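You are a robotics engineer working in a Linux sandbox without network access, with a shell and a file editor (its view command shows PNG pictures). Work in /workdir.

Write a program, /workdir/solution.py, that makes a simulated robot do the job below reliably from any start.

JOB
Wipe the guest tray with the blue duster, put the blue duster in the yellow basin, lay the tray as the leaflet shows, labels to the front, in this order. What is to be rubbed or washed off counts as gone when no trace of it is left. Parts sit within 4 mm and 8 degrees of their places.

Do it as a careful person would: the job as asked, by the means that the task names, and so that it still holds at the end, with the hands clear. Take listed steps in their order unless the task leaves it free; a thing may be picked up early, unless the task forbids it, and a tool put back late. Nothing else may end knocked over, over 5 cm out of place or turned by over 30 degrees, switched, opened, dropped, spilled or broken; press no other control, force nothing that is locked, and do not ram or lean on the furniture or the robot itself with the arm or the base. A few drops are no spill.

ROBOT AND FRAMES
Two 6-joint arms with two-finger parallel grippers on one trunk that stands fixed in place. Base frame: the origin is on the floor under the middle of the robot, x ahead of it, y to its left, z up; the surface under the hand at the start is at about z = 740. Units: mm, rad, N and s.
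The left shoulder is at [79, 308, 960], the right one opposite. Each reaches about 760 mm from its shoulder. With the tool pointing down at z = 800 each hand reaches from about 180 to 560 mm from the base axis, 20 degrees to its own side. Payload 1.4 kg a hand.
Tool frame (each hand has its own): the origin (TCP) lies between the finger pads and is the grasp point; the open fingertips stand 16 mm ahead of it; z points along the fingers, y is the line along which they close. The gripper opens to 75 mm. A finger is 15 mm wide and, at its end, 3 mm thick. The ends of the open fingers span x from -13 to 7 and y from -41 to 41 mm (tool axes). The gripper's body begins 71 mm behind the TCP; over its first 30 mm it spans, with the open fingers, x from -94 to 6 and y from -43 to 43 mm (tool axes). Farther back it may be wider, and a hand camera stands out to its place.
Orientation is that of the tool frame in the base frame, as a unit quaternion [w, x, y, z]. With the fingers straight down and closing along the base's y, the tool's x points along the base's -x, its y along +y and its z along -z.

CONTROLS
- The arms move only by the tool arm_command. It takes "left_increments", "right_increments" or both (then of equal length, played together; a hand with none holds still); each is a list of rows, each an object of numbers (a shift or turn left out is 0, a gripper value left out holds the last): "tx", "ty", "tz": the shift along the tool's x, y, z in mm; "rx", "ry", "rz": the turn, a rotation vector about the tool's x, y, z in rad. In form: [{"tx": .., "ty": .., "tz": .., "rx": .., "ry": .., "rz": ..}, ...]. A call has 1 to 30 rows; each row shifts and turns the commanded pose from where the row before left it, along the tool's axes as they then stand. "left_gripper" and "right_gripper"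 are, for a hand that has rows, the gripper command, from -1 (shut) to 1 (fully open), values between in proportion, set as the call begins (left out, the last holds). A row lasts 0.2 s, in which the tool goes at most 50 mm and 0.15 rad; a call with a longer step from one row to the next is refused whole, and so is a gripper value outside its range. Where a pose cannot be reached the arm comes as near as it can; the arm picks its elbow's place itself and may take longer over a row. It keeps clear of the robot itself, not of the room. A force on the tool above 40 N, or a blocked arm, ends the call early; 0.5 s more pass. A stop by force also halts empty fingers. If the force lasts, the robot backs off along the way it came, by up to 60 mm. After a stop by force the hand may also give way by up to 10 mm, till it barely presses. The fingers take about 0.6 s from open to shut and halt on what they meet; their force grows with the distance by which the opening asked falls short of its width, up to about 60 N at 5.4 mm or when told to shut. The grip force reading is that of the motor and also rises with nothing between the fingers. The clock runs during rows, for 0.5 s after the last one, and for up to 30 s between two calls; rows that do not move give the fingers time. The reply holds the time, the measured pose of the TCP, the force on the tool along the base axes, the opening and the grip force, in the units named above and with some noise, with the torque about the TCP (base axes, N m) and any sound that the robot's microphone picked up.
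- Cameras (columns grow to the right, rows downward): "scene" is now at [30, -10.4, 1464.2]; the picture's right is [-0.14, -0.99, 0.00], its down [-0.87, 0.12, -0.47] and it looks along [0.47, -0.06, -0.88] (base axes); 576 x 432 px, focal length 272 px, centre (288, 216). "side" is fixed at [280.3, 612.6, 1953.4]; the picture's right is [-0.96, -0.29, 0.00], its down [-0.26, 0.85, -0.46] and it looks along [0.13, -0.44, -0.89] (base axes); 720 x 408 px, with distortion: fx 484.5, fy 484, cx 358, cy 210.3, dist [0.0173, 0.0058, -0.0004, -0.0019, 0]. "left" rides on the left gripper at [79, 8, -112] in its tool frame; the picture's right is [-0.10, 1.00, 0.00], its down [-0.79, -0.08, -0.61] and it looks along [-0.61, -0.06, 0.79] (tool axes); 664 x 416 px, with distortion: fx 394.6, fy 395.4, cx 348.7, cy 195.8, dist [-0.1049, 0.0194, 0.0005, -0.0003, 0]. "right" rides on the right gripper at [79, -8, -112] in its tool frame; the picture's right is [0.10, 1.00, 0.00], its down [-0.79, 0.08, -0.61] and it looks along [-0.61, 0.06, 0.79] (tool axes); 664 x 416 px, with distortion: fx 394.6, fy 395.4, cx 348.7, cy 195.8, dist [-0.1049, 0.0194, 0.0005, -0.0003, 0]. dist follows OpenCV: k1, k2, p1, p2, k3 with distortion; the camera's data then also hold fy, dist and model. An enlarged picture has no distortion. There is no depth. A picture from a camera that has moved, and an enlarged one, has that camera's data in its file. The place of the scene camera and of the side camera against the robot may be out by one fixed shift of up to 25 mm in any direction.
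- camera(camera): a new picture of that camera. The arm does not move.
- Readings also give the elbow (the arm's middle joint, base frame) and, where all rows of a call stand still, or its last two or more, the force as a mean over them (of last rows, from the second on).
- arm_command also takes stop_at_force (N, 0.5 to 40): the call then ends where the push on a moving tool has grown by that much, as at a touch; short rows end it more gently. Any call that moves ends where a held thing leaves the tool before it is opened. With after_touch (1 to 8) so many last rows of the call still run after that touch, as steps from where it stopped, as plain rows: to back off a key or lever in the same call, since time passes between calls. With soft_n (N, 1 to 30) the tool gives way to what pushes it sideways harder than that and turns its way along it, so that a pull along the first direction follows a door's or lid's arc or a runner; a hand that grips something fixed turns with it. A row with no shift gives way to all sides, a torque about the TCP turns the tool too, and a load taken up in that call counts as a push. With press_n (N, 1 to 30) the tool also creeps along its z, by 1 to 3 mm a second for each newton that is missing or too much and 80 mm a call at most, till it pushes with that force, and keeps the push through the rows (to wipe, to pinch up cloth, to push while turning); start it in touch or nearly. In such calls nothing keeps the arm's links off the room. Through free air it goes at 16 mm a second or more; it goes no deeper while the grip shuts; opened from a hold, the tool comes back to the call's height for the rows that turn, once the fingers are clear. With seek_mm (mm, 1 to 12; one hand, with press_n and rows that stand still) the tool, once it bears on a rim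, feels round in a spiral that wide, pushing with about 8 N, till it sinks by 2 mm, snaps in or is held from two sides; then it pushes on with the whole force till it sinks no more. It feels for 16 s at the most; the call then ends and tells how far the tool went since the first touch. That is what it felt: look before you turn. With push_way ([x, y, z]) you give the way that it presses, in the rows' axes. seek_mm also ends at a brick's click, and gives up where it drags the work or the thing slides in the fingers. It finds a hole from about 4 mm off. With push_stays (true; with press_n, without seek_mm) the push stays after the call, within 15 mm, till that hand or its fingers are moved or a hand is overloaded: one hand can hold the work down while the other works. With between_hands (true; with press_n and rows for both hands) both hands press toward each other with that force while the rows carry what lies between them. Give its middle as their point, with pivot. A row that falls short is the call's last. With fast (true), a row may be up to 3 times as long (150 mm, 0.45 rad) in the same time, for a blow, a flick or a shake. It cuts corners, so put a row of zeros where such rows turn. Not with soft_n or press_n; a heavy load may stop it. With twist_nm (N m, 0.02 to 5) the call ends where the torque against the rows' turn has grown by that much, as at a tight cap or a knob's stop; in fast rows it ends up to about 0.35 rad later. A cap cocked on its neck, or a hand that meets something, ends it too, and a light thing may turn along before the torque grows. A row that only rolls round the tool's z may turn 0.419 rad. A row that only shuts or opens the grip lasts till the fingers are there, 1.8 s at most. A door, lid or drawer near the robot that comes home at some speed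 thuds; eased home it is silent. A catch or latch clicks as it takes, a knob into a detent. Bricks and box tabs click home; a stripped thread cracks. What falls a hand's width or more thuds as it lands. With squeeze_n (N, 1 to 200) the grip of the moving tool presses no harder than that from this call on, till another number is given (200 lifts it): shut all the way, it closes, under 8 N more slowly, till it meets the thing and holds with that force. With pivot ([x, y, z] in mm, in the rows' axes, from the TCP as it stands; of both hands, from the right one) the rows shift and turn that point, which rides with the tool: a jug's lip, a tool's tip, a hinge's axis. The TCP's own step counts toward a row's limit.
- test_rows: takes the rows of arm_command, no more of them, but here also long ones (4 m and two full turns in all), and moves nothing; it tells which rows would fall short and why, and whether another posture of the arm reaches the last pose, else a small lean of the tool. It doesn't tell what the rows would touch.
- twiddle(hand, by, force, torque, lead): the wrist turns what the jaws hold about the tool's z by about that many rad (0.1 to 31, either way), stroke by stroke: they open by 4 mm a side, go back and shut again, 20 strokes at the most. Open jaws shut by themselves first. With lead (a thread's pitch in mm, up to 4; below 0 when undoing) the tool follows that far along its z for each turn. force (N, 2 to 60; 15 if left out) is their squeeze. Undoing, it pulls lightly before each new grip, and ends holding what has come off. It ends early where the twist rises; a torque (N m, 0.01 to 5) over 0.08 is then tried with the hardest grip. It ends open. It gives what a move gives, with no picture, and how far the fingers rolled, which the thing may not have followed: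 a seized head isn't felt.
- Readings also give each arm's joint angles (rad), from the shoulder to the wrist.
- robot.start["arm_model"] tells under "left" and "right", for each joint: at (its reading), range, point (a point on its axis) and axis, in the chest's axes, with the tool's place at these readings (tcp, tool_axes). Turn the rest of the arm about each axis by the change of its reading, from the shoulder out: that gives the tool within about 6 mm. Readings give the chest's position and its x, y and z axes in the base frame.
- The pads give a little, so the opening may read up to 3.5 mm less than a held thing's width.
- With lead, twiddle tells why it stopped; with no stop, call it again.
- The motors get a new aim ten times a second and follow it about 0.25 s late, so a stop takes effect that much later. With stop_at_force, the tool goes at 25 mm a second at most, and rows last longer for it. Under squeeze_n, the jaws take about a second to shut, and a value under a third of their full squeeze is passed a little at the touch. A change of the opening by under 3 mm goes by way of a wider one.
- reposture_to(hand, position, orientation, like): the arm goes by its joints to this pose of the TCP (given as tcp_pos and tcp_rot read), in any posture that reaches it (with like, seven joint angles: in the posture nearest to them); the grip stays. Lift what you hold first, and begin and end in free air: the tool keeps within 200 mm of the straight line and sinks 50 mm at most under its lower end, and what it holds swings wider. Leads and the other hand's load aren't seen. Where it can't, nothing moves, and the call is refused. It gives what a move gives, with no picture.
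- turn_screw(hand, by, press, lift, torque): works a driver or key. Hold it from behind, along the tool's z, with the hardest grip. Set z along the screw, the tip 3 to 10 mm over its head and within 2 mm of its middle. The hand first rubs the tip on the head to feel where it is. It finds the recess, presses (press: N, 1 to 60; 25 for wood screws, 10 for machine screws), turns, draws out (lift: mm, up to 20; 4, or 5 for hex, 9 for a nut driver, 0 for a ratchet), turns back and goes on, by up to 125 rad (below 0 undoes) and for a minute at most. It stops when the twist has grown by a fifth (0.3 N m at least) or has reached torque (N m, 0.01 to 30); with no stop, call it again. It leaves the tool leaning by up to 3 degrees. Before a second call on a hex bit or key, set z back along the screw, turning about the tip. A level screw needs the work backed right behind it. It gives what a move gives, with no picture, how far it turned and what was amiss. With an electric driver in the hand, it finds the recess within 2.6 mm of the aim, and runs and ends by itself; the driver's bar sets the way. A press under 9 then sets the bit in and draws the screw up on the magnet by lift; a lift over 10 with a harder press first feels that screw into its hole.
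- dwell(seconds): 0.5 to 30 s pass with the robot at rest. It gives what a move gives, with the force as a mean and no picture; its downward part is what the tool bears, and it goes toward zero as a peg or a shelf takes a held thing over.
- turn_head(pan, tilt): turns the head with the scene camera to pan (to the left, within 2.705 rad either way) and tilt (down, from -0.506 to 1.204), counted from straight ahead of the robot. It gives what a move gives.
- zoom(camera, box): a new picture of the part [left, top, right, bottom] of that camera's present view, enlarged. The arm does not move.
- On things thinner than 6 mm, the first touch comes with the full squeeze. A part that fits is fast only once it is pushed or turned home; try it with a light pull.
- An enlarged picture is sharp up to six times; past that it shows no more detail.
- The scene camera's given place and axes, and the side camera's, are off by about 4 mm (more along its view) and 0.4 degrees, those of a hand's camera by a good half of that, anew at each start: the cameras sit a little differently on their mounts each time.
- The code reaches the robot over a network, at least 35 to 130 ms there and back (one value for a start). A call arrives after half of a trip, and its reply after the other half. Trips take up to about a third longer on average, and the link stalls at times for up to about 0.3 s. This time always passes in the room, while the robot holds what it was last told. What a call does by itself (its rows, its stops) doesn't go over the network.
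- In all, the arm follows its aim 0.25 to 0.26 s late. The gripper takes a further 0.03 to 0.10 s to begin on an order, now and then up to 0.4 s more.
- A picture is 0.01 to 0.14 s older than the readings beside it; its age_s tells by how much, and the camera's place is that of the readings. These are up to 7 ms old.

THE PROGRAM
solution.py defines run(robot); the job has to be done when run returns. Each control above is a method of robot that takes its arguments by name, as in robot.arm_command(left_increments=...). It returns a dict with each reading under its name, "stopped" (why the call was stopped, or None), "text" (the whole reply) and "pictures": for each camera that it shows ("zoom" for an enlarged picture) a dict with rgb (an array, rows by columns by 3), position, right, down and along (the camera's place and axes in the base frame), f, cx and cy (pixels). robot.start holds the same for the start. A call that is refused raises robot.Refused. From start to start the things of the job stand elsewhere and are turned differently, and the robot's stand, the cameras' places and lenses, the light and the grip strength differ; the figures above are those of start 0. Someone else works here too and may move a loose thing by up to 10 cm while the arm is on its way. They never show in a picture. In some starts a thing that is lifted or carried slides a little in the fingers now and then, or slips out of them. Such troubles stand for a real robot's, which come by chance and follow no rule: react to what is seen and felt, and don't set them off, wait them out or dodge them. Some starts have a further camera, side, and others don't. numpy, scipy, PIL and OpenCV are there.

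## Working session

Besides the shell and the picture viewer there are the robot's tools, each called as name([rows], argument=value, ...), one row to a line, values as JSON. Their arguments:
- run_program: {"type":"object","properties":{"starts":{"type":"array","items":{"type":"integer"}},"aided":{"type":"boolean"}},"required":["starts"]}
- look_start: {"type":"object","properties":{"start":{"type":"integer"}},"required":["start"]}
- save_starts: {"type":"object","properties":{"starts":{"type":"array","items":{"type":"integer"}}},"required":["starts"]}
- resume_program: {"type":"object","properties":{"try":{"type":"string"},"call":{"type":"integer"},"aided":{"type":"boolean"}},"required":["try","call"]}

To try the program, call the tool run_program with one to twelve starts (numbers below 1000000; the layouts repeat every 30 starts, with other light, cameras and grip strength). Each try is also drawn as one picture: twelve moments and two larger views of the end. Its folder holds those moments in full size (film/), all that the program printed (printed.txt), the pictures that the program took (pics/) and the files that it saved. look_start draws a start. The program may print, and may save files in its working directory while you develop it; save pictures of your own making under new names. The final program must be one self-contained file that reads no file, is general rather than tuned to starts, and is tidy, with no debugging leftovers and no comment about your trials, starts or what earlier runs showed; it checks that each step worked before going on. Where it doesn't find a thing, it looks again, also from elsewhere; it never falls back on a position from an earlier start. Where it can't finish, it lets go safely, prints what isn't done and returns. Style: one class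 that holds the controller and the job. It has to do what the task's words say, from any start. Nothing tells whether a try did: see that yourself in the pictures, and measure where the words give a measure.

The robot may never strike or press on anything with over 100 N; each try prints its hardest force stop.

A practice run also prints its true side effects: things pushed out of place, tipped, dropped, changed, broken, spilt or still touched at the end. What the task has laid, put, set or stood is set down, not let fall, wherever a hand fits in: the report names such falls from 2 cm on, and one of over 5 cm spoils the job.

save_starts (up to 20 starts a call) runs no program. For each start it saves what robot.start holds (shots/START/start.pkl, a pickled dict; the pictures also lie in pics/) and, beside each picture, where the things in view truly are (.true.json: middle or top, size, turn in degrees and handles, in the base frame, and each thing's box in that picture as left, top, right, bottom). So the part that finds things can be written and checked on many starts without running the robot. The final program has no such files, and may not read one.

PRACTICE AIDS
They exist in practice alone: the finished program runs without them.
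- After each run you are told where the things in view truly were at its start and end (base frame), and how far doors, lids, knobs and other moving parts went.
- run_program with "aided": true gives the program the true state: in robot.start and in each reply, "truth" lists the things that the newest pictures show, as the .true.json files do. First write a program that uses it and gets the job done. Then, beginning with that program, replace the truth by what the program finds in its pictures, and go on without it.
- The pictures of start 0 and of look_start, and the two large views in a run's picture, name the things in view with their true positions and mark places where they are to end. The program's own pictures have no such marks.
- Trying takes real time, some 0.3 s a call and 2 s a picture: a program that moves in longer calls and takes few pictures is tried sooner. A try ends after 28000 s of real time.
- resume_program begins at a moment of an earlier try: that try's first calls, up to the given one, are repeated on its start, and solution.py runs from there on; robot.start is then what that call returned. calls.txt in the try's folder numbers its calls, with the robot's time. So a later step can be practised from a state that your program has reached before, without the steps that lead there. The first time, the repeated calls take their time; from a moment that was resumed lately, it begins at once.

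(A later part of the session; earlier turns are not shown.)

```bash
cd /workdir && cat dev/ctl.py dev/ctl_job.py
```

```text
# ---------------------------------------------------------------- the controller

ROW_KEYS = ("tx", "ty", "tz", "rx", "ry", "rz")
MOST_TRIES = 9
TRAY_DOUBT = 0.3


def tolerances(sideways, height, lean, turn):
    """Weights under which a miss by one of these amounts counts as one."""
    return np.diag(1 / np.array([sideways, sideways, height, lean, lean, turn]))


class GuestTray:
    """Controls the two arms and the cameras, and does the job with them."""

    def __init__(self, robot):
        self.robot = robot
        self.arms = [make_arm(name, robot.start) for name in SIDES]
        self.things = make_things()
        self.tray, self.basin, self.duster = (self.things[name] for name in ("tray", "basin", "duster"))
        self.parts = [self.things[row[0]] for row in LAYOUT]
        self.head = self.region = None
        self.wiped = self.disturbed = False

    def standing(self, *without):
        """The things whose places are known and that no hand holds."""
        without = [id(thing) for thing in (*without, *(arm.held for arm in self.arms))]
        return [thing for thing in self.things.values() if thing.T is not None and id(thing) not in without]

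    def obstacles(self, *without):
        return self.standing(*without) + [PLATE]

    # ------------------------------------------------------------ moving

    def note(self, reply):
        for arm in self.arms:
            note_joints(arm, read_joints(reply, arm.name))
            arm.gap = reply[arm.name + "_finger_gap"]
        return reply

    def send(self, arm, poses, opening=None, **options):
        """Commands a run of poses, one row each, and tells whether the arm was let finish it."""
        rows = []
        for T in poses:
            for step in tool_line(arm.command, T, 48.0, 0.145):
                rows.append(dict(zip(ROW_KEYS, row_between(arm.command, step).tolist())))
                arm.command = step
        if opening is not None:
            arm.opening = float(np.clip(opening, 0, FULL_OPENING))
            options[arm.name + "_gripper"] = 2 * arm.opening / FULL_OPENING - 1
        for first in range(0, len(rows), 30):
            options[arm.name + "_increments"] = rows[first:first + 30]
            reply = self.note(self.robot.arm_command(**options))
            if reply["stopped"] or "out of reach" in reply["text"]:
                break
        else:
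            if np.linalg.norm(arm.command[:3, 3] - tool_pose(arm.side, arm.q)[:3, 3]) < 35:
                return True
        arm.command, arm.in_step = tool_pose(arm.side, arm.q + arm.sag), False
        return False

    def get_in_step(self, arm):
        """Makes the commanded pose known again, after the robot has changed it by itself."""
        T = tool_pose(arm.side, arm.q + arm.sag)
        x, y, z, w = Rotation.from_matrix(T[:3, :3]).as_quat().tolist()
        try:
            self.note(self.robot.reposture_to(hand=arm.name, position=T[:3, 3].tolist(), orientation=[w, x, y, z]))
            arm.command, arm.in_step = T, True
        except self.robot.Refused:
            arm.command = T

    def follow(self, arm, legs, speed=180.0, free=True, **options):
        """Moves along paths of readings, one after another. In free air, the arm's sag is learnt."""
        steps = [arm.q[None]]
        for leg in legs:
            if len(leg) and np.abs(leg - steps[-1][-1]).max() > 0.0015:
                steps.append(paced(arm.side, np.vstack([steps[-1][-1], leg]), speed))
        aims, way = aims_for(arm, np.vstack(steps[1:] or steps))
        finished = self.send(arm, tool_pose(arm.side, aims), **options)
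        if finished and free and arm.in_step:
            arm.sag += 0.25 * np.abs(way) * np.clip(aims[-1] - way * FRICTION - arm.sag - arm.q, -0.012, 0.012)
        return finished

    def line(self, arm, T, speed=90.0, **options):
        """Moves the tool straight towards a pose, as far as the arm reaches."""
        return self.follow(arm, [reachable_part(arm, tool_line(true_tool(arm), T, 8.0, 0.05))], speed, **options)

    def rise(self, arm, level=CLEAR_HEIGHT):
        """Lifts the hand and its load straight up, above a level."""
        if underside(arm, arm.q) < level - 3:
            self.follow(arm, [ascent(arm, arm.q, level)], 110.0, free=False)
        if not arm.in_step:
            self.get_in_step(arm)

    def travel(self, arm, goal, **options):
        """Takes the arm, over all things, to these readings; the other arm makes way first."""
        if goal is None or not np.isfinite(goal).all():
            return False
        for other in self.arms:
            if other is not arm:
                self.park(other)
        if not arm.in_step:
            self.rise(arm)
        out = self.parking_way(arm)[::-1] if arm.parked else arm.q[None]
        arm.parked = False
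        up, over, down = route(arm, out[-1], goal, self.obstacles())
        legs = [np.vstack([out, up]), over, down]
        return self.follow(arm, [np.vstack(legs[:2]), down] if len(out) > 1 else legs, **options)

    @staticmethod
    def parking_way(arm):
        """Out of the head's view, with the arm drawn in while it passes the side."""
        return np.array([TUCKED - [0.6, 0, 0, 0, 0, 0], TUCKED, PARKED]) * [arm.side, 1, 1, 1, 1, 1]

    def park(self, arm):
        for _ in range(3):
            if not arm.parked and not arm.held:
                if not arm.in_step:
                    self.rise(arm)
                way = self.parking_way(arm)
                up, over, down = route(arm, arm.q, way[0], self.obstacles())
                arm.parked = self.follow(arm, [up, np.vstack([over, down, way])], 210.0)

    def settle(self, arm, goal, point, weights, tries=4):
        """Moves the fewest joints till the weighted miss, at a point of the tool, is below one."""
        for attempt in range(tries):
            tool = true_tool(arm)
            at = apply(tool, point)
            miss = weights @ np.r_[apply(goal, point) - at, between(tool, goal)[3:]]
            if np.linalg.norm(miss) < 1:
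                return attempt
            step = least_joints(weights @ joint_rates(arm.side, arm.q, at), miss)
            step *= 0.12 / max(np.abs(step).max(), 0.12)
            if not self.follow(arm, [np.clip(arm.q + step, JOINT_LOW, JOINT_HIGH)[None]], 60.0):
                break
        return tries

    def set_fingers(self, arm, opening, **options):
        self.send(arm, [arm.command] * 2, opening, **options)

    # ------------------------------------------------------------ seeing

    def overview(self, points=None):
        """An enlarged picture from the head, put together from tiles, of these points or the table."""
        size, tile = np.array(self.head.rgb.shape[1::-1]), np.array([144, 108])
        low, high = np.array([0, 45]), np.array([size[0], 369])
        if points is not None:
            pixels = np.clip(project(self.head, points)[0], 0, size)
            low, high = pixels.min(0), pixels.max(0)
        counts = np.maximum(np.ceil((high - low) / tile), 1).astype(int)
        corner = np.clip((low + high - counts * tile) // 2, 0, size - counts * tile).astype(int)
        tiles = [[self.robot.zoom(camera="scene", box=np.r_[corner + tile * (i, j), corner + tile * (i + 1, j + 1)].tolist())
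                  ["pictures"]["zoom"] for i in range(counts[0])] for j in range(counts[1])]
        rgb = np.vstack([np.hstack([picture["rgb"] for picture in row]) for row in tiles])
        return make_view({**tiles[0][0], "rgb": rgb}, self.head.T)

    def look(self, arm, sought=None):
        """A picture from the hand. It is placed by the things in it, and corrects their poses in turn.

        Its clarity tells, by name, how well each thing in view showed. If one is plainly not there,
        the table counts as disturbed until the next survey.
        """
        rows, columns = self.robot.start["pictures"][arm.name]["rgb"].shape[:2]
        view = make_view(self.robot.zoom(camera=arm.name, box=[0, 0, columns, rows])["pictures"]["zoom"], None)
        view.blinds.append(Record(T=true_tool(arm), shape=hand_shape(arm.gap)))
        view.screens, view.clarity = self.standing() + view.blinds, {}
        if arm.held is not None:
            view.screens.append(Record(T=true_tool(arm) @ arm.grip, shape=arm.held.shape))
        landmarks = self.standing(self.duster)
        view.agreement = locate_camera(arm, view, landmarks)
        for thing, own in zip(landmarks, view.agreement.each):
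            outlook = view.T[:3, 3] - middle_of(thing)
            if own.count > 20 and (thing is sought or outlook[2] > 0.3 * np.linalg.norm(outlook)):
                view.clarity[thing.name] = self.update(view, thing, own, own.count > 45 or thing is sought)
                if view.clarity[thing.name] < 0.25 and own.count > 45 and arm.calibrated and thing.alarms < 2:
                    thing.alarms += 1
                    self.disturbed = True
        return view

    def update(self, view, thing, own, prominent):
        """Takes over a thing's own fit, or else tries a wider one; tells how clearly the thing showed."""
        clarity = own.support / thing.shape.crisp
        if thing is self.tray or not view.agreement.placed and clarity > 0.55:
            return clarity
        if clarity > 0.55:
            self.correct(thing, own.T @ inv(thing.T), max(own.doubt, 0.6))
        elif prominent and (view.agreement.placed or view.agreement.count < 2 * own.count):
            wider = fit_level(view, thing, view.screens, 7.0)
            if wider.count > 0.7 * own.count and wider.support > 0.75 * thing.shape.crisp:
                self.correct(thing, wider.motion, 2.5)
                return wider.support / thing.shape.crisp
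        return clarity

    def calibrate(self, arm):
        """Looks at the tray with the wrist turned in several ways, to learn the arm's errors."""
        places = apply(self.tray.T, [[x, y, 0] for x in (-130, 0, 130) for y in (-80, 0, 80)])
        place = min(places, key=lambda place: abs(radius_from(arm, place) - 340) - place[0] / 4)
        for _ in range(0 if arm.calibrated else 2):
            good = 0
            for tilt, spin in ((0.0, 1.2), (0.45, 0.0), (0.0, -1.2)):
                swing = np.arctan2(place[1] - 300 * arm.side, place[0] - 60)
                tool = pose(rz(swing) @ ry(np.pi - tilt) @ rz(spin), place)
                self.travel(arm, viewpoint(arm, place, self.obstacles(), tool))
                good += self.look(arm).agreement.support > 0.48
            if good == 3:
                break
            self.survey()
        arm.calibrated = True

    def riders(self, thing):
        """The parts that sit in their places in a thing."""
        return [part for part in self.parts if part.holder is thing and part.T is not None and thing.T is not None
                and not any(part is arm.held for arm in self.arms)
                and np.linalg.norm(part.T[:3, 3] - home_pose(part)[:3, 3]) < 15]

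    def correct(self, thing, motion, doubt):
        """Moves what is known of a thing's pose, and that of all that sits in it."""
        for rider in self.riders(thing):
            self.correct(rider, motion, max(rider.doubt, doubt))
        thing.T, thing.doubt = squared(motion @ thing.T), TRAY_DOUBT if thing is self.tray else doubt

    def unsettle(self, thing, doubt=2.0):
        """Notes that a thing, and all that sits in it, may have been moved a little."""
        if thing is not self.tray and thing.T is not None:
            self.correct(thing, np.eye(4), max(thing.doubt, doubt))

    def read(self, view, thing, screens):
        """Reads a thing's label; among its neighbours in the stand, a bottle is read only if need be."""
        if not (thing.shape is BOTTLE and self.in_place(thing, 3.0) and label_known(thing)):
            read_label(view, thing, screens)

    def sight(self, arm, thing, doubt=3.0):
        """Looks at a standing thing from the hand; if it is in view but does not show, forgets its pose."""
        self.unsettle(thing, doubt)
        view = self.look(arm, thing)
        clarity = duster_share(view, thing) if thing is self.duster else view.clarity.get(thing.name)
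        if clarity is not None and clarity < 0.5:
            thing.missed_at.append(middle_of(thing))
            forget(thing)
        elif clarity is not None:
            self.read(view, thing, view.screens)
        return thing.T is not None

    def visit(self, thing, **options):
        """Takes the nearer hand to where it sees a thing, and looks at it."""
        arm = nearest(self.arms, middle_of(thing))
        self.calibrate(arm)
        return (thing.T is not None and self.travel(arm, viewpoint(arm, middle_of(thing), self.obstacles(), **options))
                and self.sight(arm, thing))

    def first_survey(self):
        """Turns the head to the table, corrects its camera by the tray, and finds everything."""
        for arm in self.arms:
            self.park(arm)
        for pan in (0.1 + 0.4 * self.robot.start["head pan, tilt"][0], 0.0, 0.35, -0.3):
            self.robot.turn_head(pan=pan, tilt=1.05)
            picture = self.robot.camera(camera="scene")["pictures"]["scene"]
            self.head = make_view(picture, given_pose(picture))
            view = self.overview()
            find_tray(view, colour_maps(view), self.tray)
            if self.tray.T is not None:
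                self.head.T, self.tray.doubt = view.T, TRAY_DOUBT
                find_leaflet(view, self.things["leaflet"])
                self.survey(view)
                outlines = [apply(thing.T, thing.shape.skin[:, :3]) for thing in self.standing(self.things["leaflet"])]
                self.region = ConvexHull(np.vstack(outlines)[:, :2]).equations
                self.search()
                return True
        return False

    def survey(self, view=None):
        """Checks from the head that everything is where it is thought to be, and finds what is not."""
        if view is None:
            for arm in self.arms:
                self.park(arm)
            view = self.overview()
        for arm in (arm for arm in self.arms if arm.held):
            view.blinds += [Record(T=np.eye(4), shape=arm_shape(arm.side, true_joints(arm))),
                            Record(T=true_tool(arm), shape=hand_shape(arm.gap)),
                            Record(T=true_tool(arm) @ arm.grip, shape=arm.held.shape)]
        self.disturbed = False
        for thing in self.standing(self.duster):
            self.check(view, thing)
        for part in self.missing(self.parts):
            trial = part.tries and part.holder.T is not None and Record(shape=part.shape, T=home_pose(part))
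            result = trial and fit_level(view, trial, self.standing() + view.blinds, 1.5)
            if result and result.count > 25 and result.support > 0.75 * part.shape.crisp:
                part.T, part.doubt = result.motion @ trial.T, 2.5
        self.find_missing(view, SEARCH_AREA)
        if not any(arm.held is self.duster for arm in self.arms):
            self.duster.T = find_duster(view, self.standing())
        return view

    def check(self, view, thing):
        """Compares a thing's pose with the head's picture, which is less exact than one from a hand."""
        screens = self.standing() + view.blinds
        result = fit_level(view, thing, screens, 2.5)
        if result.count < 25:
            return
        if result.support > 0.55 * thing.shape.crisp:
            self.read(Record(**{**vars(view), "T": inv(result.motion) @ view.T}), thing, screens)
            moved = np.linalg.norm(result.step[:3]) + abs(result.step[5]) * thing.shape.radius / 2
            if moved > (1.2 if thing is self.tray else 4.0):
                self.correct(thing, result.motion, 2.5)
            elif moved > 2.0:
                self.unsettle(thing)
        elif thing is self.tray:
            self.follow_tray(view)
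        elif thing.shape is LEAFLET:
            find_leaflet(view, thing)
        else:
            forget(thing)

    def follow_tray(self, view):
        """Finds the tray anew, after it has been moved."""
        trial = Record(shape=TRAY, T=None)
        find_tray(Record(**vars(view)), colour_maps(view), trial)
        if trial.T is not None:
            T = fit_level(view, trial, view.blinds, 3.0).motion @ trial.T
            turn = wrap(heading(T) - heading(self.tray.T), np.pi)
            self.correct(self.tray, flat(*T[:3, 3], heading(self.tray.T) + turn) @ inv(self.tray.T), 2.5)

    def missing(self, things):
        return [thing for thing in things if thing.T is None and not any(thing is arm.held for arm in self.arms)]

    def find_missing(self, view, area):
        maps = self.missing([self.basin] + self.parts) and colour_maps(view, self.standing() + view.blinds)
        for group, tumbled in (([self.basin], False), (self.parts, False), (self.parts, True)):
            sought = self.missing(group)
            if sought:
                find(view, maps, sought, self.standing(self.duster), tumbled, area)
            for thing in (thing for thing in sought if thing.T is not None):
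                read_label(view, thing, self.standing() + view.blinds)

    def search(self):
        """Looks from the hands for what the head has not found: where it was, in the shadows, elsewhere."""
        sought = [thing for thing in self.missing([self.basin] + self.parts) if thing.searches < 3]
        for thing in sought:
            thing.searches += 1
            if thing.last is not None:
                thing.T = thing.last
                self.visit(thing, outlooks=(250 * UP,))
        places = places_within(self.region, 110, 25) + 8 * UP
        places = places[(clearance(places[:, None], 0.0, self.obstacles()) > 5)
                        & (np.minimum(*(radius_from(arm, places) for arm in self.arms)) < 760)]
        hidden_by_parts, hidden_by_leaflet = (
            ~unobstructed(self.head.T[:3, 3], places, np.zeros(len(places)), screens)
            for screens in (self.standing(self.things["leaflet"]), self.standing(*self.parts)))
        unseen = 0.03 + hidden_by_parts + 0.1 * hidden_by_leaflet
        near = np.linalg.norm(places[:, None] - places, axis=-1) < 150
        for _ in range(12):
            if not self.missing(sought):
                break
            k = np.argmax(near @ unseen)
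            arm = nearest(self.arms, places[k])
            self.calibrate(arm)
            if self.travel(arm, viewpoint(arm, places[k], self.obstacles())):
                view = self.look(arm)
                self.find_missing(view, places[k, :2, None] + [-220, 220])
                unseen[near[k] & in_frame(view, project(view, places)[0], 30)
                       & unobstructed(view.T[:3, 3], places, np.zeros(len(places)), view.screens)] = 0
            unseen[near[k]] *= 0.3

    # ------------------------------------------------------------ the job

    def work(self):
        if self.first_survey() and self.basin.T is not None:
            self.wiped = self.wipe()
            if self.duster_in_basin():
                self.lay_tray()

    def finish(self):
        """Empties the hands and takes them clear."""
        for arm in self.arms:
            if self.still_holds(arm):
                self.give_back(arm)
            self.park(arm)

    def left_undone(self):
        if self.tray.T is None:
            return ["everything: the tray was not found"]
        return (["wiping the tray"] * (not self.wiped) + ["putting the duster in the basin"] * (not self.duster_in_basin())
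                + [f"laying the {part.name}" for part in self.parts if not self.in_place(part, 1.6)])


def run(robot):
    job = GuestTray(robot)
    try:
        job.work()
    except robot.Refused as refusal:
        print("Stopped early, as a call was refused:", refusal)
    job.finish()
    undone = job.left_undone()
    print("Not done: " + ", ".join(undone) if undone else "Done: tray wiped, duster in the basin, tray laid.")
```

```bash
cd /workdir && cat dev/ctl_lay.py dev/ctl_wipe.py
```

```text
    # ------------------------------------------------------------ taking and putting

    def in_hand(self, arm):
        """The grasp that the arm has, in the form of grasps to choose from."""
        return Record(tools=true_tool(arm)[None], grips=arm.grip[None], widths=np.array([arm.gap]),
                      openings=np.array([arm.gap]), costs=np.zeros(1), leeway=1.0)

    def still_holds(self, arm):
        """Whether the fingers still rest on the thing; if not, its place is no longer known."""
        if arm.held and arm.gap < 0.6 * arm.width:
            forget(arm.held)
            arm.held.last, arm.held = None, None
        return arm.held is not None

    def approach(self, thing, move):
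        """Brings the open hand over a thing, looking twice; returns how far that is from its planned pose."""
        arm, planned, turn = move.arm, thing.T, label_turns(thing)[0]
        self.calibrate(arm)
        top = apply(planned, thing.shape.skin[:, :3])[:, 2].max()
        for near in (False, True):
            if thing.T is None:
                return None
            tool, before = thing.T @ inv(planned) @ move.tool, thing.T
            if near:
                q = readings_for(arm, tool)
                arrived = joint_room(q) > -0.02 and self.travel(
                    arm, ascent(arm, q, underside(arm, q) + top + 22 - tool[2, 3])[-1], opening=move.opening)
            else:
                arrived = self.travel(arm, viewpoint(arm, middle_of(thing), self.obstacles(), tool))
            if (not arrived or not self.sight(arm, thing, 1.5 if near else 3.0) or self.disturbed
                    or thing.holder and self.laid(thing)
                    or np.linalg.norm(thing.T[:3, 3] - before[:3, 3]) > (12 if near else 7)
                    or abs(wrap(label_turns(thing)[0] - turn)) > 0.3):
                return None
        return thing.T @ inv(planned)

    def take(self, thing, move):
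        """Closes the hand on a thing, and tells whether it has it."""
        arm, correction = move.arm, self.approach(thing, move)
        if correction is None:
            return False
        tool = correction @ move.tool
        if thing is self.duster:
            self.line(arm, shifted(tool, -4 * UP), 60.0, free=False)
        elif self.line(arm, tool, 70.0):
            self.settle(arm, tool, PAD, tolerances(2.2, 2.2, 0.05, 0.05), 3)
        else:
            self.rise(arm)
            self.disturbed = True
            return False
        self.set_fingers(arm, 0.0, squeeze_n=thing.shape.squeeze)
        width = 10.0 if thing is self.duster else move.width
        if not 0.6 * width - 1 < arm.gap < width + 8:
            self.set_fingers(arm, move.opening)
            self.rise(arm)
            self.disturbed = True
            return False
        miss = inv(true_tool(arm)) @ tool
        arm.held, arm.width, arm.source = thing, arm.gap, thing.T
        arm.grip = arm.first_grip = pose(ry(rotvec(miss[:3, :3])[1]), miss[:3, 3] * [1, 0, 1]) @ move.grip
        return True

    def fit_grip(self, arm, view):
        """Finds in the hand's picture how the thing sits between the fingers."""
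        tool, results = true_tool(arm), []
        axes = np.kron(np.eye(2), tool[:3, :3])
        for prior in (spread(1.2, 1.2, 1.0, 0.012, 0.02, 0.02), spread(6, 1.5, 7, 0.02, 0.16, 0.03)):
            trial = Record(shape=arm.held.shape, T=tool @ arm.first_grip)
            results.append(fit(view, [trial], view.screens[:-1], apply(tool, PAD), axes @ prior @ axes.T))
        slid = results[1].support > max(results[0].support + 0.1, 0.6 * arm.held.shape.crisp)
        arm.grip = inv(tool) @ results[int(slid)].motion @ tool @ arm.first_grip
        if slid:
            arm.first_grip = arm.grip
        arm.held.T = tool @ arm.grip
        return results

    def inspect(self, arm, move):
        """Looks at the held thing and at its place; false if either is not as the move was planned for."""
        thing = arm.held
        holder = thing.holder if move.kind == "lay" and thing.holder is not self.tray else None
        if holder:
            self.unsettle(holder, 1.5)
        view = self.look(arm, holder)
        if thing is self.duster:
            return not self.disturbed
        self.fit_grip(arm, view)
        change = between(move.target @ inv(move.grip), self.aim(thing, move) @ inv(arm.grip))
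        return not self.disturbed and np.linalg.norm(change[:3]) < 12 and np.linalg.norm(change[3:]) < 0.2

    @staticmethod
    def aim(thing, move):
        """The move's target, after what has since been seen of the thing's holder and label."""
        if move.kind != "lay":
            return move.target
        home, turns = home_pose(thing), label_turns(thing)
        return home @ pose(rz(turns[0] if len(turns) == 1 else heading(inv(home) @ move.target)))

    def height(self, arm, move):
        """How far the held thing is above its seat."""
        return (true_tool(arm) @ arm.grip - self.aim(arm.held, move))[2, 3]

    def enter(self, arm, move, poses):
        """Leads the held thing into its close-fitting place along these poses, which count from its seat."""
        def tools():
            return self.aim(arm.held, move) @ poses @ inv(arm.grip)

        self.line(arm, tools()[0])
        if not self.inspect(arm, move):
            return False
        self.settle(arm, tools()[0], arm.grip[:3, 3], tolerances(1.5, 1.5, 0.04, 0.025), 3)
        path = np.vstack([tool_line(a, b, 4.0, 0.04) for a, b in zip(tools(), tools()[1:])])
        self.follow(arm, [reachable_part(arm, path)], 30.0, free=False)
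        return True

    def insert(self, arm, move, depth):
        """Takes the held thing past the rim of its place, by another corner each time that it catches."""
        options = entries(arm, self.aim(arm.held, move), depth, self.obstacles())
        for poses in (options * 2)[:4]:
            if not self.enter(arm, move, poses) or not self.still_holds(arm):
                return False
            if self.height(arm, move) < max(depth - 8, 7):
                return True
            self.line(arm, shifted(true_tool(arm), (depth + 10 - self.height(arm, move)) * UP), free=False)
        return False

    def line_up(self, arm, move):
        """Holds the thing just above its seat, where nothing drags on it, and brings it to its place.

        If it fits closely in a holder that has slid on the tray, it draws that back.
        """
        thing = arm.held
        weights = tolerances(1.2, 2.0, 0.03, 0.1 if thing.shape.turns == ROUND and thing.label is None else 1 / thing.shape.radius)
        for step in range(6):
            target = self.aim(thing, move)
            astray = (due_pose(thing) - target)[:3, 3] * [1, 1, 0] * (thing.shape is not COVER)
            draws = thing.shape.lead and np.linalg.norm(astray) > 1.7 and 0 < step < 5
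            aside = astray + unit(astray) * thing.shape.lead.play if draws else astray / 2 * (step > 0 or not thing.shape.lead)
            tool = shifted(target, aside + move.drop * UP) @ inv(arm.grip)
            if step == 0:
                self.line(arm, tool, 70.0, free=not thing.shape.lead)
            elif self.settle(arm, tool, arm.grip[:3, 3], weights, 3) == 0 or step == 5 or step > 1 and not draws:
                break
            if not self.still_holds(arm) or not self.inspect(arm, move):
                return False
        return self.height(arm, move) < move.drop + 4 and (true_tool(arm) @ arm.grip)[2, 2] > 0.994

    def put(self, move):
        """Carries the held thing to the move's target and sets it down; false if that did not come about."""
        arm, thing = move.arm, move.arm.held
        depth = rise_over(move.target, thing.shape, self.obstacles(self.tray))
        miss = between(true_tool(arm) @ arm.grip, move.target)
        if move.kind == "lay" and np.linalg.norm(miss[:3]) < 9 and np.linalg.norm(miss[3:]) < 0.3:
            done = self.line_up(arm, move)
        else:
            q = readings_for(arm, move.target @ inv(arm.grip))
            done = (joint_room(q) > -0.03 and self.travel(arm, ascent(arm, q, underside(arm, q) + depth + 22)[-1])
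                    and self.still_holds(arm) and self.inspect(arm, move))
            if done and move.kind == "lay":
                done = (not thing.shape.lead or self.insert(arm, move, depth)) and self.line_up(arm, move)
            elif done:
                height = 3.0 if thing is self.duster else -1.0
                self.line(arm, shifted(move.target, height * UP) @ inv(arm.grip), 45.0, free=False)
        if self.still_holds(arm) and done:
            self.let_go(arm, self.aim(thing, move), move.release)
        return done

    def let_go(self, arm, T, opening):
        """Opens the hand, lifts it off the thing that now stands at about T, and looks whether it does."""
        thing = arm.held
        miss = between(T, true_tool(arm) @ arm.grip) * [1, 1, 0, 0, 0, 1]
        self.set_fingers(arm, opening)
        arm.held, thing.T = None, twist(miss * (np.linalg.norm(miss) < 8), T[:3, 3]) @ T
        if thing.holder:
            self.unsettle(thing.holder)
        top = apply(T, thing.shape.skin[:, :3])[:, 2].max()
        self.rise(arm, underside(arm, arm.q) + top + 28 - true_tool(arm)[2, 3])
        self.sight(arm, thing, 2.0)

    def give_back(self, arm):
        """Lowers the held thing where it was taken from until it touches, and lets go."""
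        q = readings_for(arm, arm.source @ inv(arm.grip))
        if joint_room(q) > -0.03:
            self.travel(arm, ascent(arm, q, underside(arm, q) + 45)[-1])
        if self.still_holds(arm):
            height = lowest(arm.held.shape, true_tool(arm) @ arm.grip) - TABLE
            self.line(arm, shifted(true_tool(arm), -height * UP), 30.0, free=False, stop_at_force=6)
            self.let_go(arm, arm.source, arm.gap + 14)

    def draw(self, thing, move):
        """Slides a thing that the hand has closed on along the table."""
        arm, start = move.arm, true_tool(move.arm)
        way = move.target[:3, 3] - thing.T[:3, 3]
        self.line(arm, shifted(start, 0.15 * way + 2 * UP), 30.0, free=False)
        self.line(arm, shifted(start, way + UP), 50.0, free=False)
        self.let_go(arm, move.target, move.release)

    # ------------------------------------------------------------ laying the tray

    def in_place(self, thing, slack=1.0):
        """Whether a part sits in its holder, and on the tray, as the leaflet shows, for all that is known."""
        if thing.T is None or thing.holder.T is None or not upright(thing.T):
            return False
        miss = inv(home_pose(thing)) @ thing.T
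        astray = np.linalg.norm((thing.T - due_pose(thing))[:2, 3]) if thing.shape is not COVER else 0.0
        turns = label_turns(thing)
        turn = 0.0 if len(turns) == ROUND else np.abs(wrap(turns - heading(miss))).min()
        return (max(np.linalg.norm(miss[:2, 3]) - (1 if thing.shape.lead else 0), astray) < 2.7 * slack
                and abs(miss[2, 3]) < 3 and turn < (0.03 if thing.shape.radius > 90 else 0.09) * slack)

    def ready(self, thing):
        """Whether the holder of a part is there to take it."""
        return thing.holder is self.tray or self.ready(thing.holder) and self.in_place(thing.holder, 6.0)

    def targets(self, thing):
        """The poses in which a thing would sit as the leaflet shows."""
        return (home_pose(thing) if self.ready(thing) else due_pose(thing)) @ pose(rz(label_turns(thing)))

    def deliver(self, arm, move):
        """Lays what the arm holds in its place, or else sets it down where it can be taken anew."""
        thing = arm.held
        for attempt in range(6):
            if not self.still_holds(arm):
                return
            if self.disturbed:
                self.rise(arm)
                self.survey()
            picks, targets, obstacles, plan = self.in_hand(arm), self.targets(thing), self.obstacles(), None
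            if move.kind == "lay" and attempt < 3 and self.ready(thing):
                plan = plan_lay([(arm, picks)], thing.shape, targets, obstacles)
            elif move.kind != "lay" and attempt == 0:
                plan = best_place(arm, thing.shape, picks, move.target[None], obstacles, False)
            plan = plan or plan_aside(self.arms, arm, picks, thing, targets, obstacles, self.region)
            if not plan or self.put(plan):
                break
        if self.still_holds(arm):
            self.give_back(arm)

    def shift(self, thing, ready):
        """Makes the next move with a part, towards its place or else aside; false if none can be planned."""
        move = plan_move(self.arms, thing, self.targets(thing), self.obstacles(thing), self.region, ready)
        if move and self.take(thing, move):
            if move.kind == "draw":
                self.draw(thing, move)
            else:
                self.deliver(move.arm, move)
        return move is not None

    def lay(self, thing):
        """One step towards having a part in its place: finding it, reading it, making room, or moving it."""
        thing.tries += 1
        if self.disturbed or thing.T is None:
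            self.survey()
            self.search()
        for _ in range(2):
            if thing.T is not None and not label_known(thing):
                self.visit(thing, outlooks=label_outlooks(thing))
        if thing.T is None or not self.ready(thing) or self.in_place(thing):
            return
        settle_label(thing)
        home = Record(shape=thing.shape, T=home_pose(thing))
        loose = [part for part in self.standing(thing) if part.holder and not self.in_place(part, 6.0)]
        intruders = [part for part in loose if overlap(home, part)]
        if intruders or not self.shift(thing, True):
            if not any(self.shift(part, False) for part in intruders or self.hindrances(thing, loose)):
                self.visit(thing)

    def hindrances(self, thing, loose):
        """Those loose parts, next to a thing or to its place, without which it could be moved."""
        ends = np.array([middle_of(thing), home_pose(thing)[:3, 3]])
        near = sorted(loose, key=lambda part: np.linalg.norm(ends - middle_of(part), axis=1).min() - part.shape.radius)
        for group in [[part] for part in near[:3]] + [near[:4]]:
            if plan_move(self.arms, thing, self.targets(thing), self.obstacles(thing, *group), self.region):
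                return group
        return []

    def laid(self, thing):
        """Whether a part needs no more work; one that carries others is not lifted again."""
        return self.in_place(thing, 1.0 + thing.tries / 10) and (label_known(thing) or thing.tries > 4) or any(self.riders(thing))

    def lay_tray(self):
        """Lays the parts step by step, and checks all from the head after each step."""
        for count in LAYOUT_STEPS:
            for _ in range(4):
                waiting = [part for part in self.parts[:count] if not self.laid(part) and part.tries < MOST_TRIES]
                for part in waiting:
                    while self.ready(part) and not self.laid(part) and part.tries < MOST_TRIES:
                        self.lay(part)
                if waiting:
                    self.survey()
                    self.search()

    # ------------------------------------------------------------ wiping

    def move_duster(self, arm, targets):
        """Lays the duster, which the arm holds, down at one of these poses."""
        move = best_place(arm, DUSTER, self.in_hand(arm), targets, self.obstacles(), False)
        if move:
            move.release = 55.0
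            self.put(move)

    def fetch_duster(self, arm):
        """Gets the duster into this hand, by way of the tray if only the other arm reaches it."""
        other = self.arms[arm is self.arms[0]]
        for _ in range(8):
            if self.disturbed or self.missing([self.duster]):
                self.survey()
            if arm.held:
                return True
            if other.held:
                spots = apply(self.tray.T, level_grid(((-90, 91), (-45, 46)), 15, TRAY.floor).reshape(-1, 3))
                spot = spots[np.maximum(radius_from(arm, spots), radius_from(other, spots)).argmin()]
                self.move_duster(other, flat(*spot, heading(self.tray.T) + np.arange(24) * np.pi / 12))
                self.disturbed = True
                continue
            for hand in (arm, other) if self.duster.T is not None else ():
                picks = pick_options(hand, self.duster, self.obstacles(self.duster))
                if picks.costs.min(initial=np.inf) < (3 if hand is arm else np.inf):
                    spins = np.abs(readings_for(hand, picks.tools)[:, 5])
                    self.take(self.duster, move_with(hand, picks, np.argmin(picks.costs + 0.2 * spins)))
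                    break
        return False

    def rub(self, arm, patch, R):
        """Rubs over a patch of the tray with the duster, and tells whether that went through."""
        def tools(corners, press):
            return pose(R, apply(self.tray.T, np.c_[corners, np.full(len(corners), RUB_LEVEL - press)]))

        corners = strokes(patch)
        if not self.travel(arm, readings_for(arm, tools(corners, -28)[0])):
            self.still_holds(arm)
            return False
        view = self.look(arm)
        if view.clarity.get("tray", 1.0) < 0.4 or np.linalg.norm(view.agreement.step[:3]) > 6:
            self.rise(arm)
            before = self.tray.T
            self.survey()
            if np.linalg.norm(between(before, self.tray.T)[:3]) > 3:
                return False
            self.travel(arm, readings_for(arm, tools(corners, -28)[0]))
        poses = np.vstack([tools(corners[:1], -28), tools(corners, RUB_PRESS)])
        legs = [reachable_part(arm, tool_line(a, b, 10.0, 0.1)) for a, b in zip(poses, poses[1:])]
        finished = self.follow(arm, legs, 120.0, free=False)
        return self.still_holds(arm) and finished

    def rub_all(self, patches):
        """Shares the patches out between the arms; the one nearer to the basin begins."""
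        for patch in patches:
            corners = np.array([[x, y, RUB_LEVEL] for x in np.linspace(patch.low[0], patch.high[0], 4)
                                for y in np.linspace(patch.low[1], patch.high[1], 4)])
            patch.plans = [plan_rub(arm, apply(self.tray.T, corners), self.obstacles(self.duster)) for arm in self.arms]
        first = int(nearest(self.arms, self.basin.T[:3, 3]) is self.arms[1])
        for patch in patches:
            patch.hand = first if patch.plans[first].cost < patch.plans[1 - first].cost + 0.7 else 1 - first
        for patch in sorted(patches, key=lambda patch: patch.hand != first):
            arm, plan = self.arms[patch.hand], patch.plans[patch.hand]
            for _ in range(3 if np.isfinite(plan.cost) else 0):
                if self.fetch_duster(arm) and self.rub(arm, patch, plan.R):
                    break

    def duster_in_basin(self):
        if self.duster.T is None or self.basin.T is None or any(arm.held is self.duster for arm in self.arms):
            return False
        return (np.abs(apply(inv(self.basin.T), self.duster.T[:3, 3])[:2]) < 25).all()

    def stow_duster(self):
        """Puts the duster in the basin, and tells whether the head sees it there."""
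        for _ in range(5):
            arm = self.basin.T is not None and nearest(self.arms, self.basin.T[:3, 3])
            if arm and self.fetch_duster(arm) and self.basin.T is not None:
                self.move_duster(arm, self.basin.T @ flat(0, 0, BASIN.floor, np.arange(4) * np.pi / 2))
            self.survey()
            if self.duster_in_basin():
                return True
        return False

    def marks(self):
        view = self.overview(apply(self.tray.T, TRAY.skin[:, :3]))
        return find_marks(view, self.tray, self.obstacles())

    def wipe(self):
        """Wipes the whole floor of the tray, then whatever still shows, and puts the duster away."""
        marks = self.marks()
        patches = [patch_around(np.array([x, y]), np.array([48.0, 46.0]), 1)
                   for x, y in ((90, -40), (90, 40), (0, 40), (0, -40), (-90, -40), (-90, 40))]
        patches += patches_for(marks[marks[:, 2] > 0.25])
        for _ in range(5):
            self.rub_all(patches)
            if not self.stow_duster():
                return False
            patches = patches_for(self.marks())
            if not patches:
                return True
        return False
```

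```bash
cd /workdir && cat dev/labels.py dev/debug.py; cat tmp/ed.py tmp/et.py dev/views.py tmp/both.sh; ls runs | tail -30
```

```text
# ---------------------------------------------------------------- labels
# A labelled thing keeps a score for each way in which its label may sit: the first row for even
# turns about its z, the second for the same with the thing upside down.

LABEL_LINES = (([51, 52, 53, 54], 0.72), ([31, 32, 33], 0.37))
LABEL_TINTS = {"yellow": (-0.255, 0.8), "white": (-0.015, 0.043), "green": (0.41, 0.066), "pink": (-0.246, 0.0)}


def label_angles(thing):
    return np.arange(thing.label.shape[1]) * 2 * np.pi / thing.label.shape[1]


def overturned(shape):
    return pose(ON_HEAD, (0, 0, 2 * shape.middle[2]))


def seen_surface(view, thing, T, points, normals, screens):
    """Logarithms of the colours on a grid of surface points, and how squarely each is seen."""
    world = apply(T, points.reshape(-1, 3))
    pixels, eye = project(view, world)[0], view.T[:3, 3]
    facing = dot(normals.reshape(-1, 3) @ T[:3, :3].T, unit(eye - world))
    shown = (facing > 0.18) & in_frame(view, pixels)
    if shown.any():
        shown[shown] = unobstructed(eye, world[shown], np.full(shown.sum(), id(thing)), screens)
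    grid = points.shape[:2]
    return np.log(sample(view.rgb, pixels.reshape(grid + (2,))) + 4), (facing * shown).reshape(grid)


def wrapper_scores(view, thing, screens):
    """Scores for the turns of a bottle's label, by its ends or, seen from the front, by its lines."""
    angles, heights = label_angles(thing), np.r_[20:26, 31:56, 61:68]
    normals = np.broadcast_to(-rz(angles)[:, :, 1], (len(heights), len(angles), 3))
    logs, facing = seen_surface(view, thing, thing.T, 17.5 * normals + heights[:, None, None] * UP, normals, screens)
    ahead = normals[0] @ unit(apply(inv(thing.T), view.T[:3, 3]) * [1, 1, 0])
    apart = np.abs(wrap(angles - angles[:, None]))

    def contrast(image, rows, others):
        """By column: how much higher the image is in some rows than in others, and a weight."""
        a, b = ((facing > 0) & np.isin(heights, chosen)[:, None] for chosen in (rows, others))
        step = (image * a).sum(0) / (a.sum(0) + 1e-6) - (image * b).sum(0) / (b.sum(0) + 1e-6)
        return step, np.clip(1.5 * ahead - 0.4, 0, 1) * (a.sum(0) > min(len(rows) - 1, 8)) * (b.sum(0) > 2)

    tint = np.array(LABEL_TINTS[thing.colour])
    pale, weights = contrast((logs[..., [0, 2]] - logs[..., 1:2]) @ tint / (tint @ tint), np.r_[31:56], np.r_[20:26, 61:68])
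    scores = (apart < np.radians(70.5)) @ (weights * np.clip(3 * pale - 1.5, -1, 1))
    for rows, half_angle in LABEL_LINES if weights.sum() > 30 and pale @ weights > 0.8 * weights.sum() else ():
        ink, shown = contrast(-logs.mean(-1), rows, [35, 36, 37, 45, 46])
        if (shown > 0).sum() > 55:
            ink = gaussian_filter1d(ink * (shown > 0), 1.5, mode="wrap")
            low, high = np.percentile(ink[shown > 0.2], [8, 85 - 25 * half_angle])
            scores += (apart < half_angle) @ (shown * np.clip((2 * ink - low - high) / (high - low + 0.01), -1, 1))
    return np.array([scores, np.zeros(len(angles))])


def print_score(view, thing, T, screens):
    """How well the picture shows the print of a carton or the soap, were the thing turned to T."""
    face = thing.shape.face
    points = level_grid(np.c_[-face.half, face.half], 0.5, 0)
    logs, facing = seen_surface(view, thing, T @ face.frame, points, np.broadcast_to(UP, points.shape), screens)
    shown = cv2.erode(np.float32(facing > 0), np.ones((5, 5)))
    if shown.mean() < 0.3:
        return 0.0

    def detail(image):
        blurred = [cv2.GaussianBlur(np.float32(image * shown), (0, 0), size) / (cv2.GaussianBlur(shown, (0, 0), size) + 1e-4)
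                   for size in (1.2, 6)]
        return (blurred[0] - blurred[1]) * shown

    ink = sum((points[..., 0] > x0) & (points[..., 0] < x1) & (points[..., 1] > y0) & (points[..., 1] < y1)
              for x0, x1, y0, y1 in face.boxes) * (-1 if thing.colour == "white" and thing.shape is not SOAP else 1)
    seen, wanted = np.pad(detail(logs.mean(-1)), 4), detail(ink)
    match = cv2.matchTemplate(seen, wanted, cv2.TM_CCORR).max() / np.linalg.norm(wanted)
    likeness = match / np.sqrt((seen ** 2).sum() + 0.004 ** 2 * shown.sum())
    return 40 * (likeness - 0.3) * shown.mean() * min(2.5 * facing.max(), 1)


def read_label(view, thing, screens):
    """Adds what the picture shows of a thing's label to what is known, the older counting less."""
    if thing.shape is BOTTLE:
        scores = wrapper_scores(view, thing, screens)
    elif thing.shape.face:
        scores = np.array([[print_score(view, thing, thing.T @ flip @ pose(rz(angle)), screens)
                            for angle in label_angles(thing)] for flip in (np.eye(4), overturned(thing.shape))])
    else:
        return
    thing.label = scores + thing.label * (1 - min(np.ptp(scores) / 40, 0.3))


def settle_label(thing):
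    """Turns the pose of a standing box upside down if its label says so."""
    if thing.shape.face and thing.label[1].max() > thing.label[0].max() + 3:
        thing.T, thing.label = thing.T @ overturned(thing.shape), thing.label[::-1].copy()


def label_guess(thing):
    """The likeliest turn of the label about the thing's z, and its spread."""
    weights = np.exp(thing.label[0] - thing.label[0].max())
    mean = weights @ np.exp(1j * label_angles(thing)) / weights.sum()
    return np.angle(mean), np.sqrt(max(2 - 2 * abs(mean), 0))


def label_known(thing):
    return thing.label is None or label_guess(thing)[1] < (0.09 if thing.shape is BOTTLE else 0.4)


def label_turns(thing):
    """The turns from its home pose in which a thing would be as the leaflet shows, for all that is known."""
    if thing.label is not None and label_guess(thing)[1] < 1.0:
        return np.array([-label_guess(thing)[0]])
    return np.arange(thing.shape.turns) * 2 * np.pi / thing.shape.turns


def label_outlooks(thing):
    """Places, counted from a thing, from which a camera would learn most about its label."""
    if thing.shape is BOTTLE:
        ways = -rz(label_guess(thing)[0] + np.array([-1.1, 1.1]))[:, :, 1]
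    else:
        ways = np.outer([-1, 1], thing.shape.face.frame[:3, 2])
    return 170 * (ways @ thing.T[:3, :3].T + UP)


def forget(thing):
    """Gives up a thing's pose, and with it what was known of its label."""
    thing.last, thing.T = thing.T, None
    thing.label = np.zeros((2, 180)) if thing.shape is BOTTLE else np.zeros((2, 2)) if thing.shape.face else None


# ---- development only
import pickle as _pickle
np.set_printoptions(precision=1, suppress=True, linewidth=200)
_count = [0]


def keep(view, name, things=None, **extra):
    _count[0] += 1
    f = f"v{_count[0]:03d}_{name}".replace(" ", "_")
    cv2.imwrite(f + ".jpg", view.rgb[:, :, ::-1].astype(np.uint8), [cv2.IMWRITE_JPEG_QUALITY, 96])
    _pickle.dump(dict(T=view.T, f=view.f, centre=view.centre,
                      things={n: t.T for n, t in (things or {}).items()}, **extra), open(f + ".pkl", "wb"))
    return f


_trace = open("trace.txt", "w", buffering=1)


def log(*words):
    print(*words, file=_trace)


class Late(BaseException):
    pass


_limit = 1800
_work = GuestTray.work


def _new_work(self):
    global _limit
    try:
        _work(self)
    except Late:
        print("LATE")
    _limit = 0


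GuestTray.work = _new_work


class Traced:
    """Logs every call."""
    def __init__(self, robot, job):
        self._robot, self._job, self.start, self.Refused, self.n, self.clock = robot, job, robot.start, robot.Refused, 0, 0
        self.truth, self.scene = {}, False

    def __getattr__(self, name):
        def call(**kw):
            r = getattr(self._robot, name)(**kw)
            self.n += 1
            if r.get("truth"):
                self.truth = {**(getattr(self, "truth", {}) if kw.get("camera") == "scene" and self.scene else {}), **{t["name"]: t for t in (r["truth"]["things"] if isinstance(r["truth"], dict) else r["truth"])}}
            self.scene = kw.get("camera") == "scene"
            if _limit and self.clock > _limit:
                raise Late()
            if "clock" in r:
                self.last, self.clock = r, r["clock"]
            if name in ("arm_command", "reposture_to"):
                arm = [a for a in self._job.arms if a.name + "_increments" in kw or kw.get("hand") == a.name][0]
                q = read_joints(r, arm.name)
                extra = [l for l in r["text"].split("\n") if not l.startswith(("left", "right", "clock", "chest", "head"))]
                opts = {k: (len(v) if k.endswith("ments") else round(v, 2) if isinstance(v, float) else v) for k, v in kw.items() if k not in ("position", "orientation")}
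                log(f"  #{self.n} {r['clock']:.1f}", name[:3], *[f"{k[:7]}={v}" for k, v in opts.items()], "tcp", np.array(r[arm.name + "_tcp_pos"]).round(),
                    "lag", ((solve_joints(arm.side, arm.command) - q) * 1000).round(), "F", r[arm.name + "_force"], "gap", r[arm.name + "_finger_gap"], r["stopped"] or "", *extra)
            return r
        return call


_init = GuestTray.__init__


def _traced_init(self, robot):
    _init(self, Traced(robot, self))


GuestTray.__init__ = _traced_init


def _fmt(v):
    if isinstance(v, Record):
        if hasattr(v, "kind"):
            return f"<{v.kind} {v.arm.name} cost {v.cost:.1f} w{v.width:.0f} op{v.opening:.0f}/{v.release:.0f} tilt{np.degrees(np.arccos(np.clip(-v.tool[2, 2], -1, 1))):.0f} to {v.target[:3, 3].round()}>"
        if hasattr(v, "support"):
            return f"<sup {v.support:.2f} n{v.count} {v.step[:3]} {(v.step[3:] * 1000).round()}>"
        return getattr(v, "name", "<>")
    if isinstance(v, list):
        return "[" + " ".join(_fmt(x) for x in v) + "]"
    if isinstance(v, float):
        return f"{v:.1f}"
    return "" if callable(v) or isinstance(v, np.ndarray) else str(v)


def _wrap(name, before=True):
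    old = getattr(GuestTray, name)

    def new(self, *a, **k):
        if before:
            log(f"{name}(", *[_fmt(x) for x in a], ")")
        r = old(self, *a, **k)
        if r is not None and name != "survey" and not (name in ("sight", "inspect") and r):
            log(f" {name} ->", _fmt(r))
        return r
    setattr(GuestTray, name, new)


for _n in ("take", "put", "rub", "lay", "draw", "visit", "survey", "give_back", "follow_tray"):
    _wrap(_n)
_wrap("enter")
for _n in ("insert", "line_up", "fit_grip", "settle", "sight", "inspect", "hindrances"):
    _wrap(_n, False)
_look, _overview, _fit_level = GuestTray.look, GuestTray.overview, fit_level


def _new_look(self, arm, sought=None):
    before = {t.name: t.T for t in self.standing()}
    view = _look(self, arm, sought)
    f = keep(view, arm.name + "_" + (arm.held.name if arm.held else sought.name if sought else ""), self.things, tool=true_tool(arm), gap=arm.gap,
             held=arm.held and arm.held.name, grip=arm.grip, truth=self.robot.truth, q=arm.q, clarity=view.clarity, doubts={n: t.doubt for n, t in self.things.items()})
    _last[0] = f
    notes = [f"{n}:{c:.2f}{(self.things[n].T - before[n])[:2, 3]}" for n, c in view.clarity.items()
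             if c < 0.55 or sought and n == sought.name or np.linalg.norm((self.things[n].T - before[n])[:2, 3]) > 1.5]
    log("  look", f, _fmt(view.agreement), "" if view.agreement.placed else "UNPLACED", *notes, "DISTURBED" * self.disturbed)
    return view


_last = [None]
_fit_grip = GuestTray.fit_grip


def _new_fit_grip(self, arm, view):
    r = _fit_grip(self, arm, view)
    m = _pickle.load(open(_last[0] + ".pkl", "rb"))
    m["grip"] = arm.grip
    _pickle.dump(m, open(_last[0] + ".pkl", "wb"))
    return r


GuestTray.fit_grip = _new_fit_grip


def _new_overview(self, points=None):
    view = _overview(self, points)
    log("  overview", keep(view, "scene", self.things, truth=self.robot.truth))
    return view


def fit_level(view, thing, screens, shift):
    r = _fit_level(view, thing, screens, shift)
    if hasattr(thing, "name") and (view.f < 600 or r.support < 0.6 * thing.shape.crisp or np.linalg.norm(r.step[:3]) > 2):
        log("   fit", thing.name, _fmt(r))
    return r


GuestTray.look, GuestTray.overview = _new_look, _new_overview
_find_marks = find_marks


def find_marks(*a):
    m = _find_marks(*a)
    print("marks", len(m), m[np.argsort(-m[:, 2])][:6] * [1, 1, 100] if len(m) < 40 else np.percentile(m[:, 2] * 100, [0, 10, 50, 90, 100]).round())
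    return m



_forget, _read_label, _find, _lay = forget, read_label, find, GuestTray.lay


def forget(thing):
    if thing.T is not None:
        log("   FORGET", thing.name, thing.T[:3, 3].round())
    _forget(thing)


def read_label(view, thing, screens):
    _read_label(view, thing, screens)
    if thing.label is not None and view.f < 600:
        log("   label", thing.name, np.degrees(label_guess(thing)).round())


def find(view, maps, missing, known, *a):
    _find(view, maps, missing, known, *a)
    log("   find", *[f"{t.name}:" + ("-" if t.T is None else f"{t.T[:3, 3].round()}{'' if upright(t.T) else 'LYING'}") for t in missing])


def _new_lay(self, thing):
    try:
        _lay(self, thing)
    except Exception:
        import traceback
        print(traceback.format_exc()[-700:])
        log(traceback.format_exc())
        for arm in self.arms:
            if arm.held:
                self.give_back(arm)
    if thing.T is not None and self.ready(thing):
        m = inv(home_pose(thing)) @ thing.T
        log(" LAID" if self.laid(thing) else " NOT LAID", thing.name, m[:3, 3], "due", (thing.T - due_pose(thing))[:2, 3], round(np.degrees(np.abs(wrap(label_turns(thing) - heading(m))).min()), 1))


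GuestTray.lay = _new_lay
_finish = GuestTray.finish


def _new_finish(self):
    _finish(self)
    print(round(self.robot.clock), "s; tries", "".join(str(p.tries) for p in self.parts))
    _pickle.dump({n: (t.T, t.label) for n, t in self.things.items()}, open("end.pkl", "wb"))


GuestTray.finish = _new_finish
def edit(p,*pairs):
    s=open(p).read()
    for a,b in pairs:
        if isinstance(a,tuple):
            i=s.index(a[0]); j=s.index(a[1],i) if a[1] else len(s); s=s[:i]+b+s[j:]
        else:
            assert a in s,(p,a); s=s.replace(a,b)
    open(p,'w').write(s)
# et.py RUN START [names...] : truth (T) and estimate (E) in the tray's first frame whenever they change
from load import *
import re
from det import NAME
run,s=sys.argv[1:3]; names=[n.replace('_',' ') for n in sys.argv[3:]] or ['tray']
F=sorted(glob.glob(f'/workdir/runs/{run}_start{s}/v*.pkl')); W=make_things()
ref=None; last={}
def tp(t): return np.array(t.get('centre',t.get('top')),float)
for f in F:
    m=pickle.load(open(f,'rb')); tr={NAME[k]:v for k,v in m.get('truth',{}).items() if k in NAME}
    if ref is None:
        if m['things']['tray'] is None or 'tray' not in tr: continue
        E0=m['things']['tray']; y=np.radians(tr['tray']['yaw']); y=heading(E0)+wrap(y-heading(E0),np.pi)
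        ref=(inv(E0),inv(flat(*tp(tr['tray'])[:2],740,y)),heading(E0),y)
    out=[]
    for n in names:
        T=m['things'][n]; key=n.split()[-1] if n.split()[-1] in('coaster','glass') else n
        if m.get('held')==n: T=m['tool']@m['grip']
        if T is not None:
            e=np.r_[apply(ref[0],apply(T,W[n].shape.middle)),np.degrees(wrap(heading(T)-ref[2],np.pi))]
            if ('e',n) not in last or np.abs(e-last['e',n])[:3].max()>1.4 or (W[n].shape.turns!=ROUND and abs(e[3]-last['e',n][3])>1): last['e',n]=e; out.append(f'{n[:8]} E{e.round(1)}')
        if key in tr:
            t=np.r_[apply(ref[1],tp(tr[key])),np.degrees(wrap(np.radians(tr[key]['yaw'])-ref[3],np.pi)),tr[key].get('tilt',0)]
            if ('t',n) not in last or np.abs(t-last['t',n]).max()>1.2: last['t',n]=t; out.append(f'{n[:8]} T{t.round()}')
    if out: print(os.path.basename(f)[:16],re.sub(r'\s+',' ',' '.join(out)).replace('. ',' ').replace('.]',']').replace('[ ','['))
from load import *
import json,re
def load_view(f):
    m=pickle.load(open(f[:-3]+'pkl','rb')); c=m['centre']+0.5
    v=make_view(dict(rgb=cv2.imread(f)[:,:,::-1],f=m['f'],cx=c[0],cy=c[1]),m['T']); W=make_things()
    for n,T in m['things'].items(): W[n].T=T
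    held=m.get('held'); st=[t for t in W.values() if t.T is not None and t.name!=held]
    if 'tool' in m:
        v.blinds.append(Record(T=m['tool'],shape=hand_shape(m['gap'])))
    v.screens=st+v.blinds
    if held:
        W[held].T=m['tool']@m['grip']; v.screens.append(Record(T=W[held].T,shape=W[held].shape))
    return v,W,m,st
def hand_views(d):
    """file, arm, given camera pose, lag"""
    J=[json.load(open(f)) for f in sorted(glob.glob(d+'/pics/*_zoom.json'),key=lambda f:int(os.path.basename(f).split('_')[0]))]
    J=[j for j in J if j['f']<600]; out=[]; lag={}; held=None
    for l in open(d+'/trace.txt'):
        m=re.match(r'  #\d+ [\d.]+ arm .*(left|right)_in?=.* lag \[([^]]*)\]',l)
        if m: lag[m.group(1)]=np.array(m.group(2).split(),float)
        m=re.match(r'  look (v\d+_(left|right)\S*) ',l)
        if m: out.append((f'{d}/{m.group(1)}.jpg',m.group(2),given_pose(J[len(out)]),lag.get(m.group(2),np.zeros(6))))
    assert len(out)==len(J),(len(out),len(J))
    return out
#!/bin/bash
# usage: both.sh script n...   (splits the starts over two processes)
S=$1; shift; A=(); B=(); i=0
for n in "$@"; do if (( i % 2 == 0 )); then A+=($n); else B+=($n); fi; i=$((i+1)); done
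/workdir/py ../tmp/$S "${A[@]}" > /tmp/o0.txt 2>&1 &
/workdir/py ../tmp/$S "${B[@]}" > /tmp/o1.txt 2>&1; wait
cat /tmp/o0.txt /tmp/o1.txt | sort -n -s -k1,1
014_start27
014_start28
014_start29
015_start9
016_start9
017_start9
018_start1
018_start9
019_start0
019_start1
019_start10
019_start12
019_start2
019_start3
019_start4
019_start5
019_start6
019_start7
019_start8
019_start9
020_start0
020_start1
020_start13
020_start14
020_start15
020_start16
020_start17
020_start5
020_start6
020_start7
```

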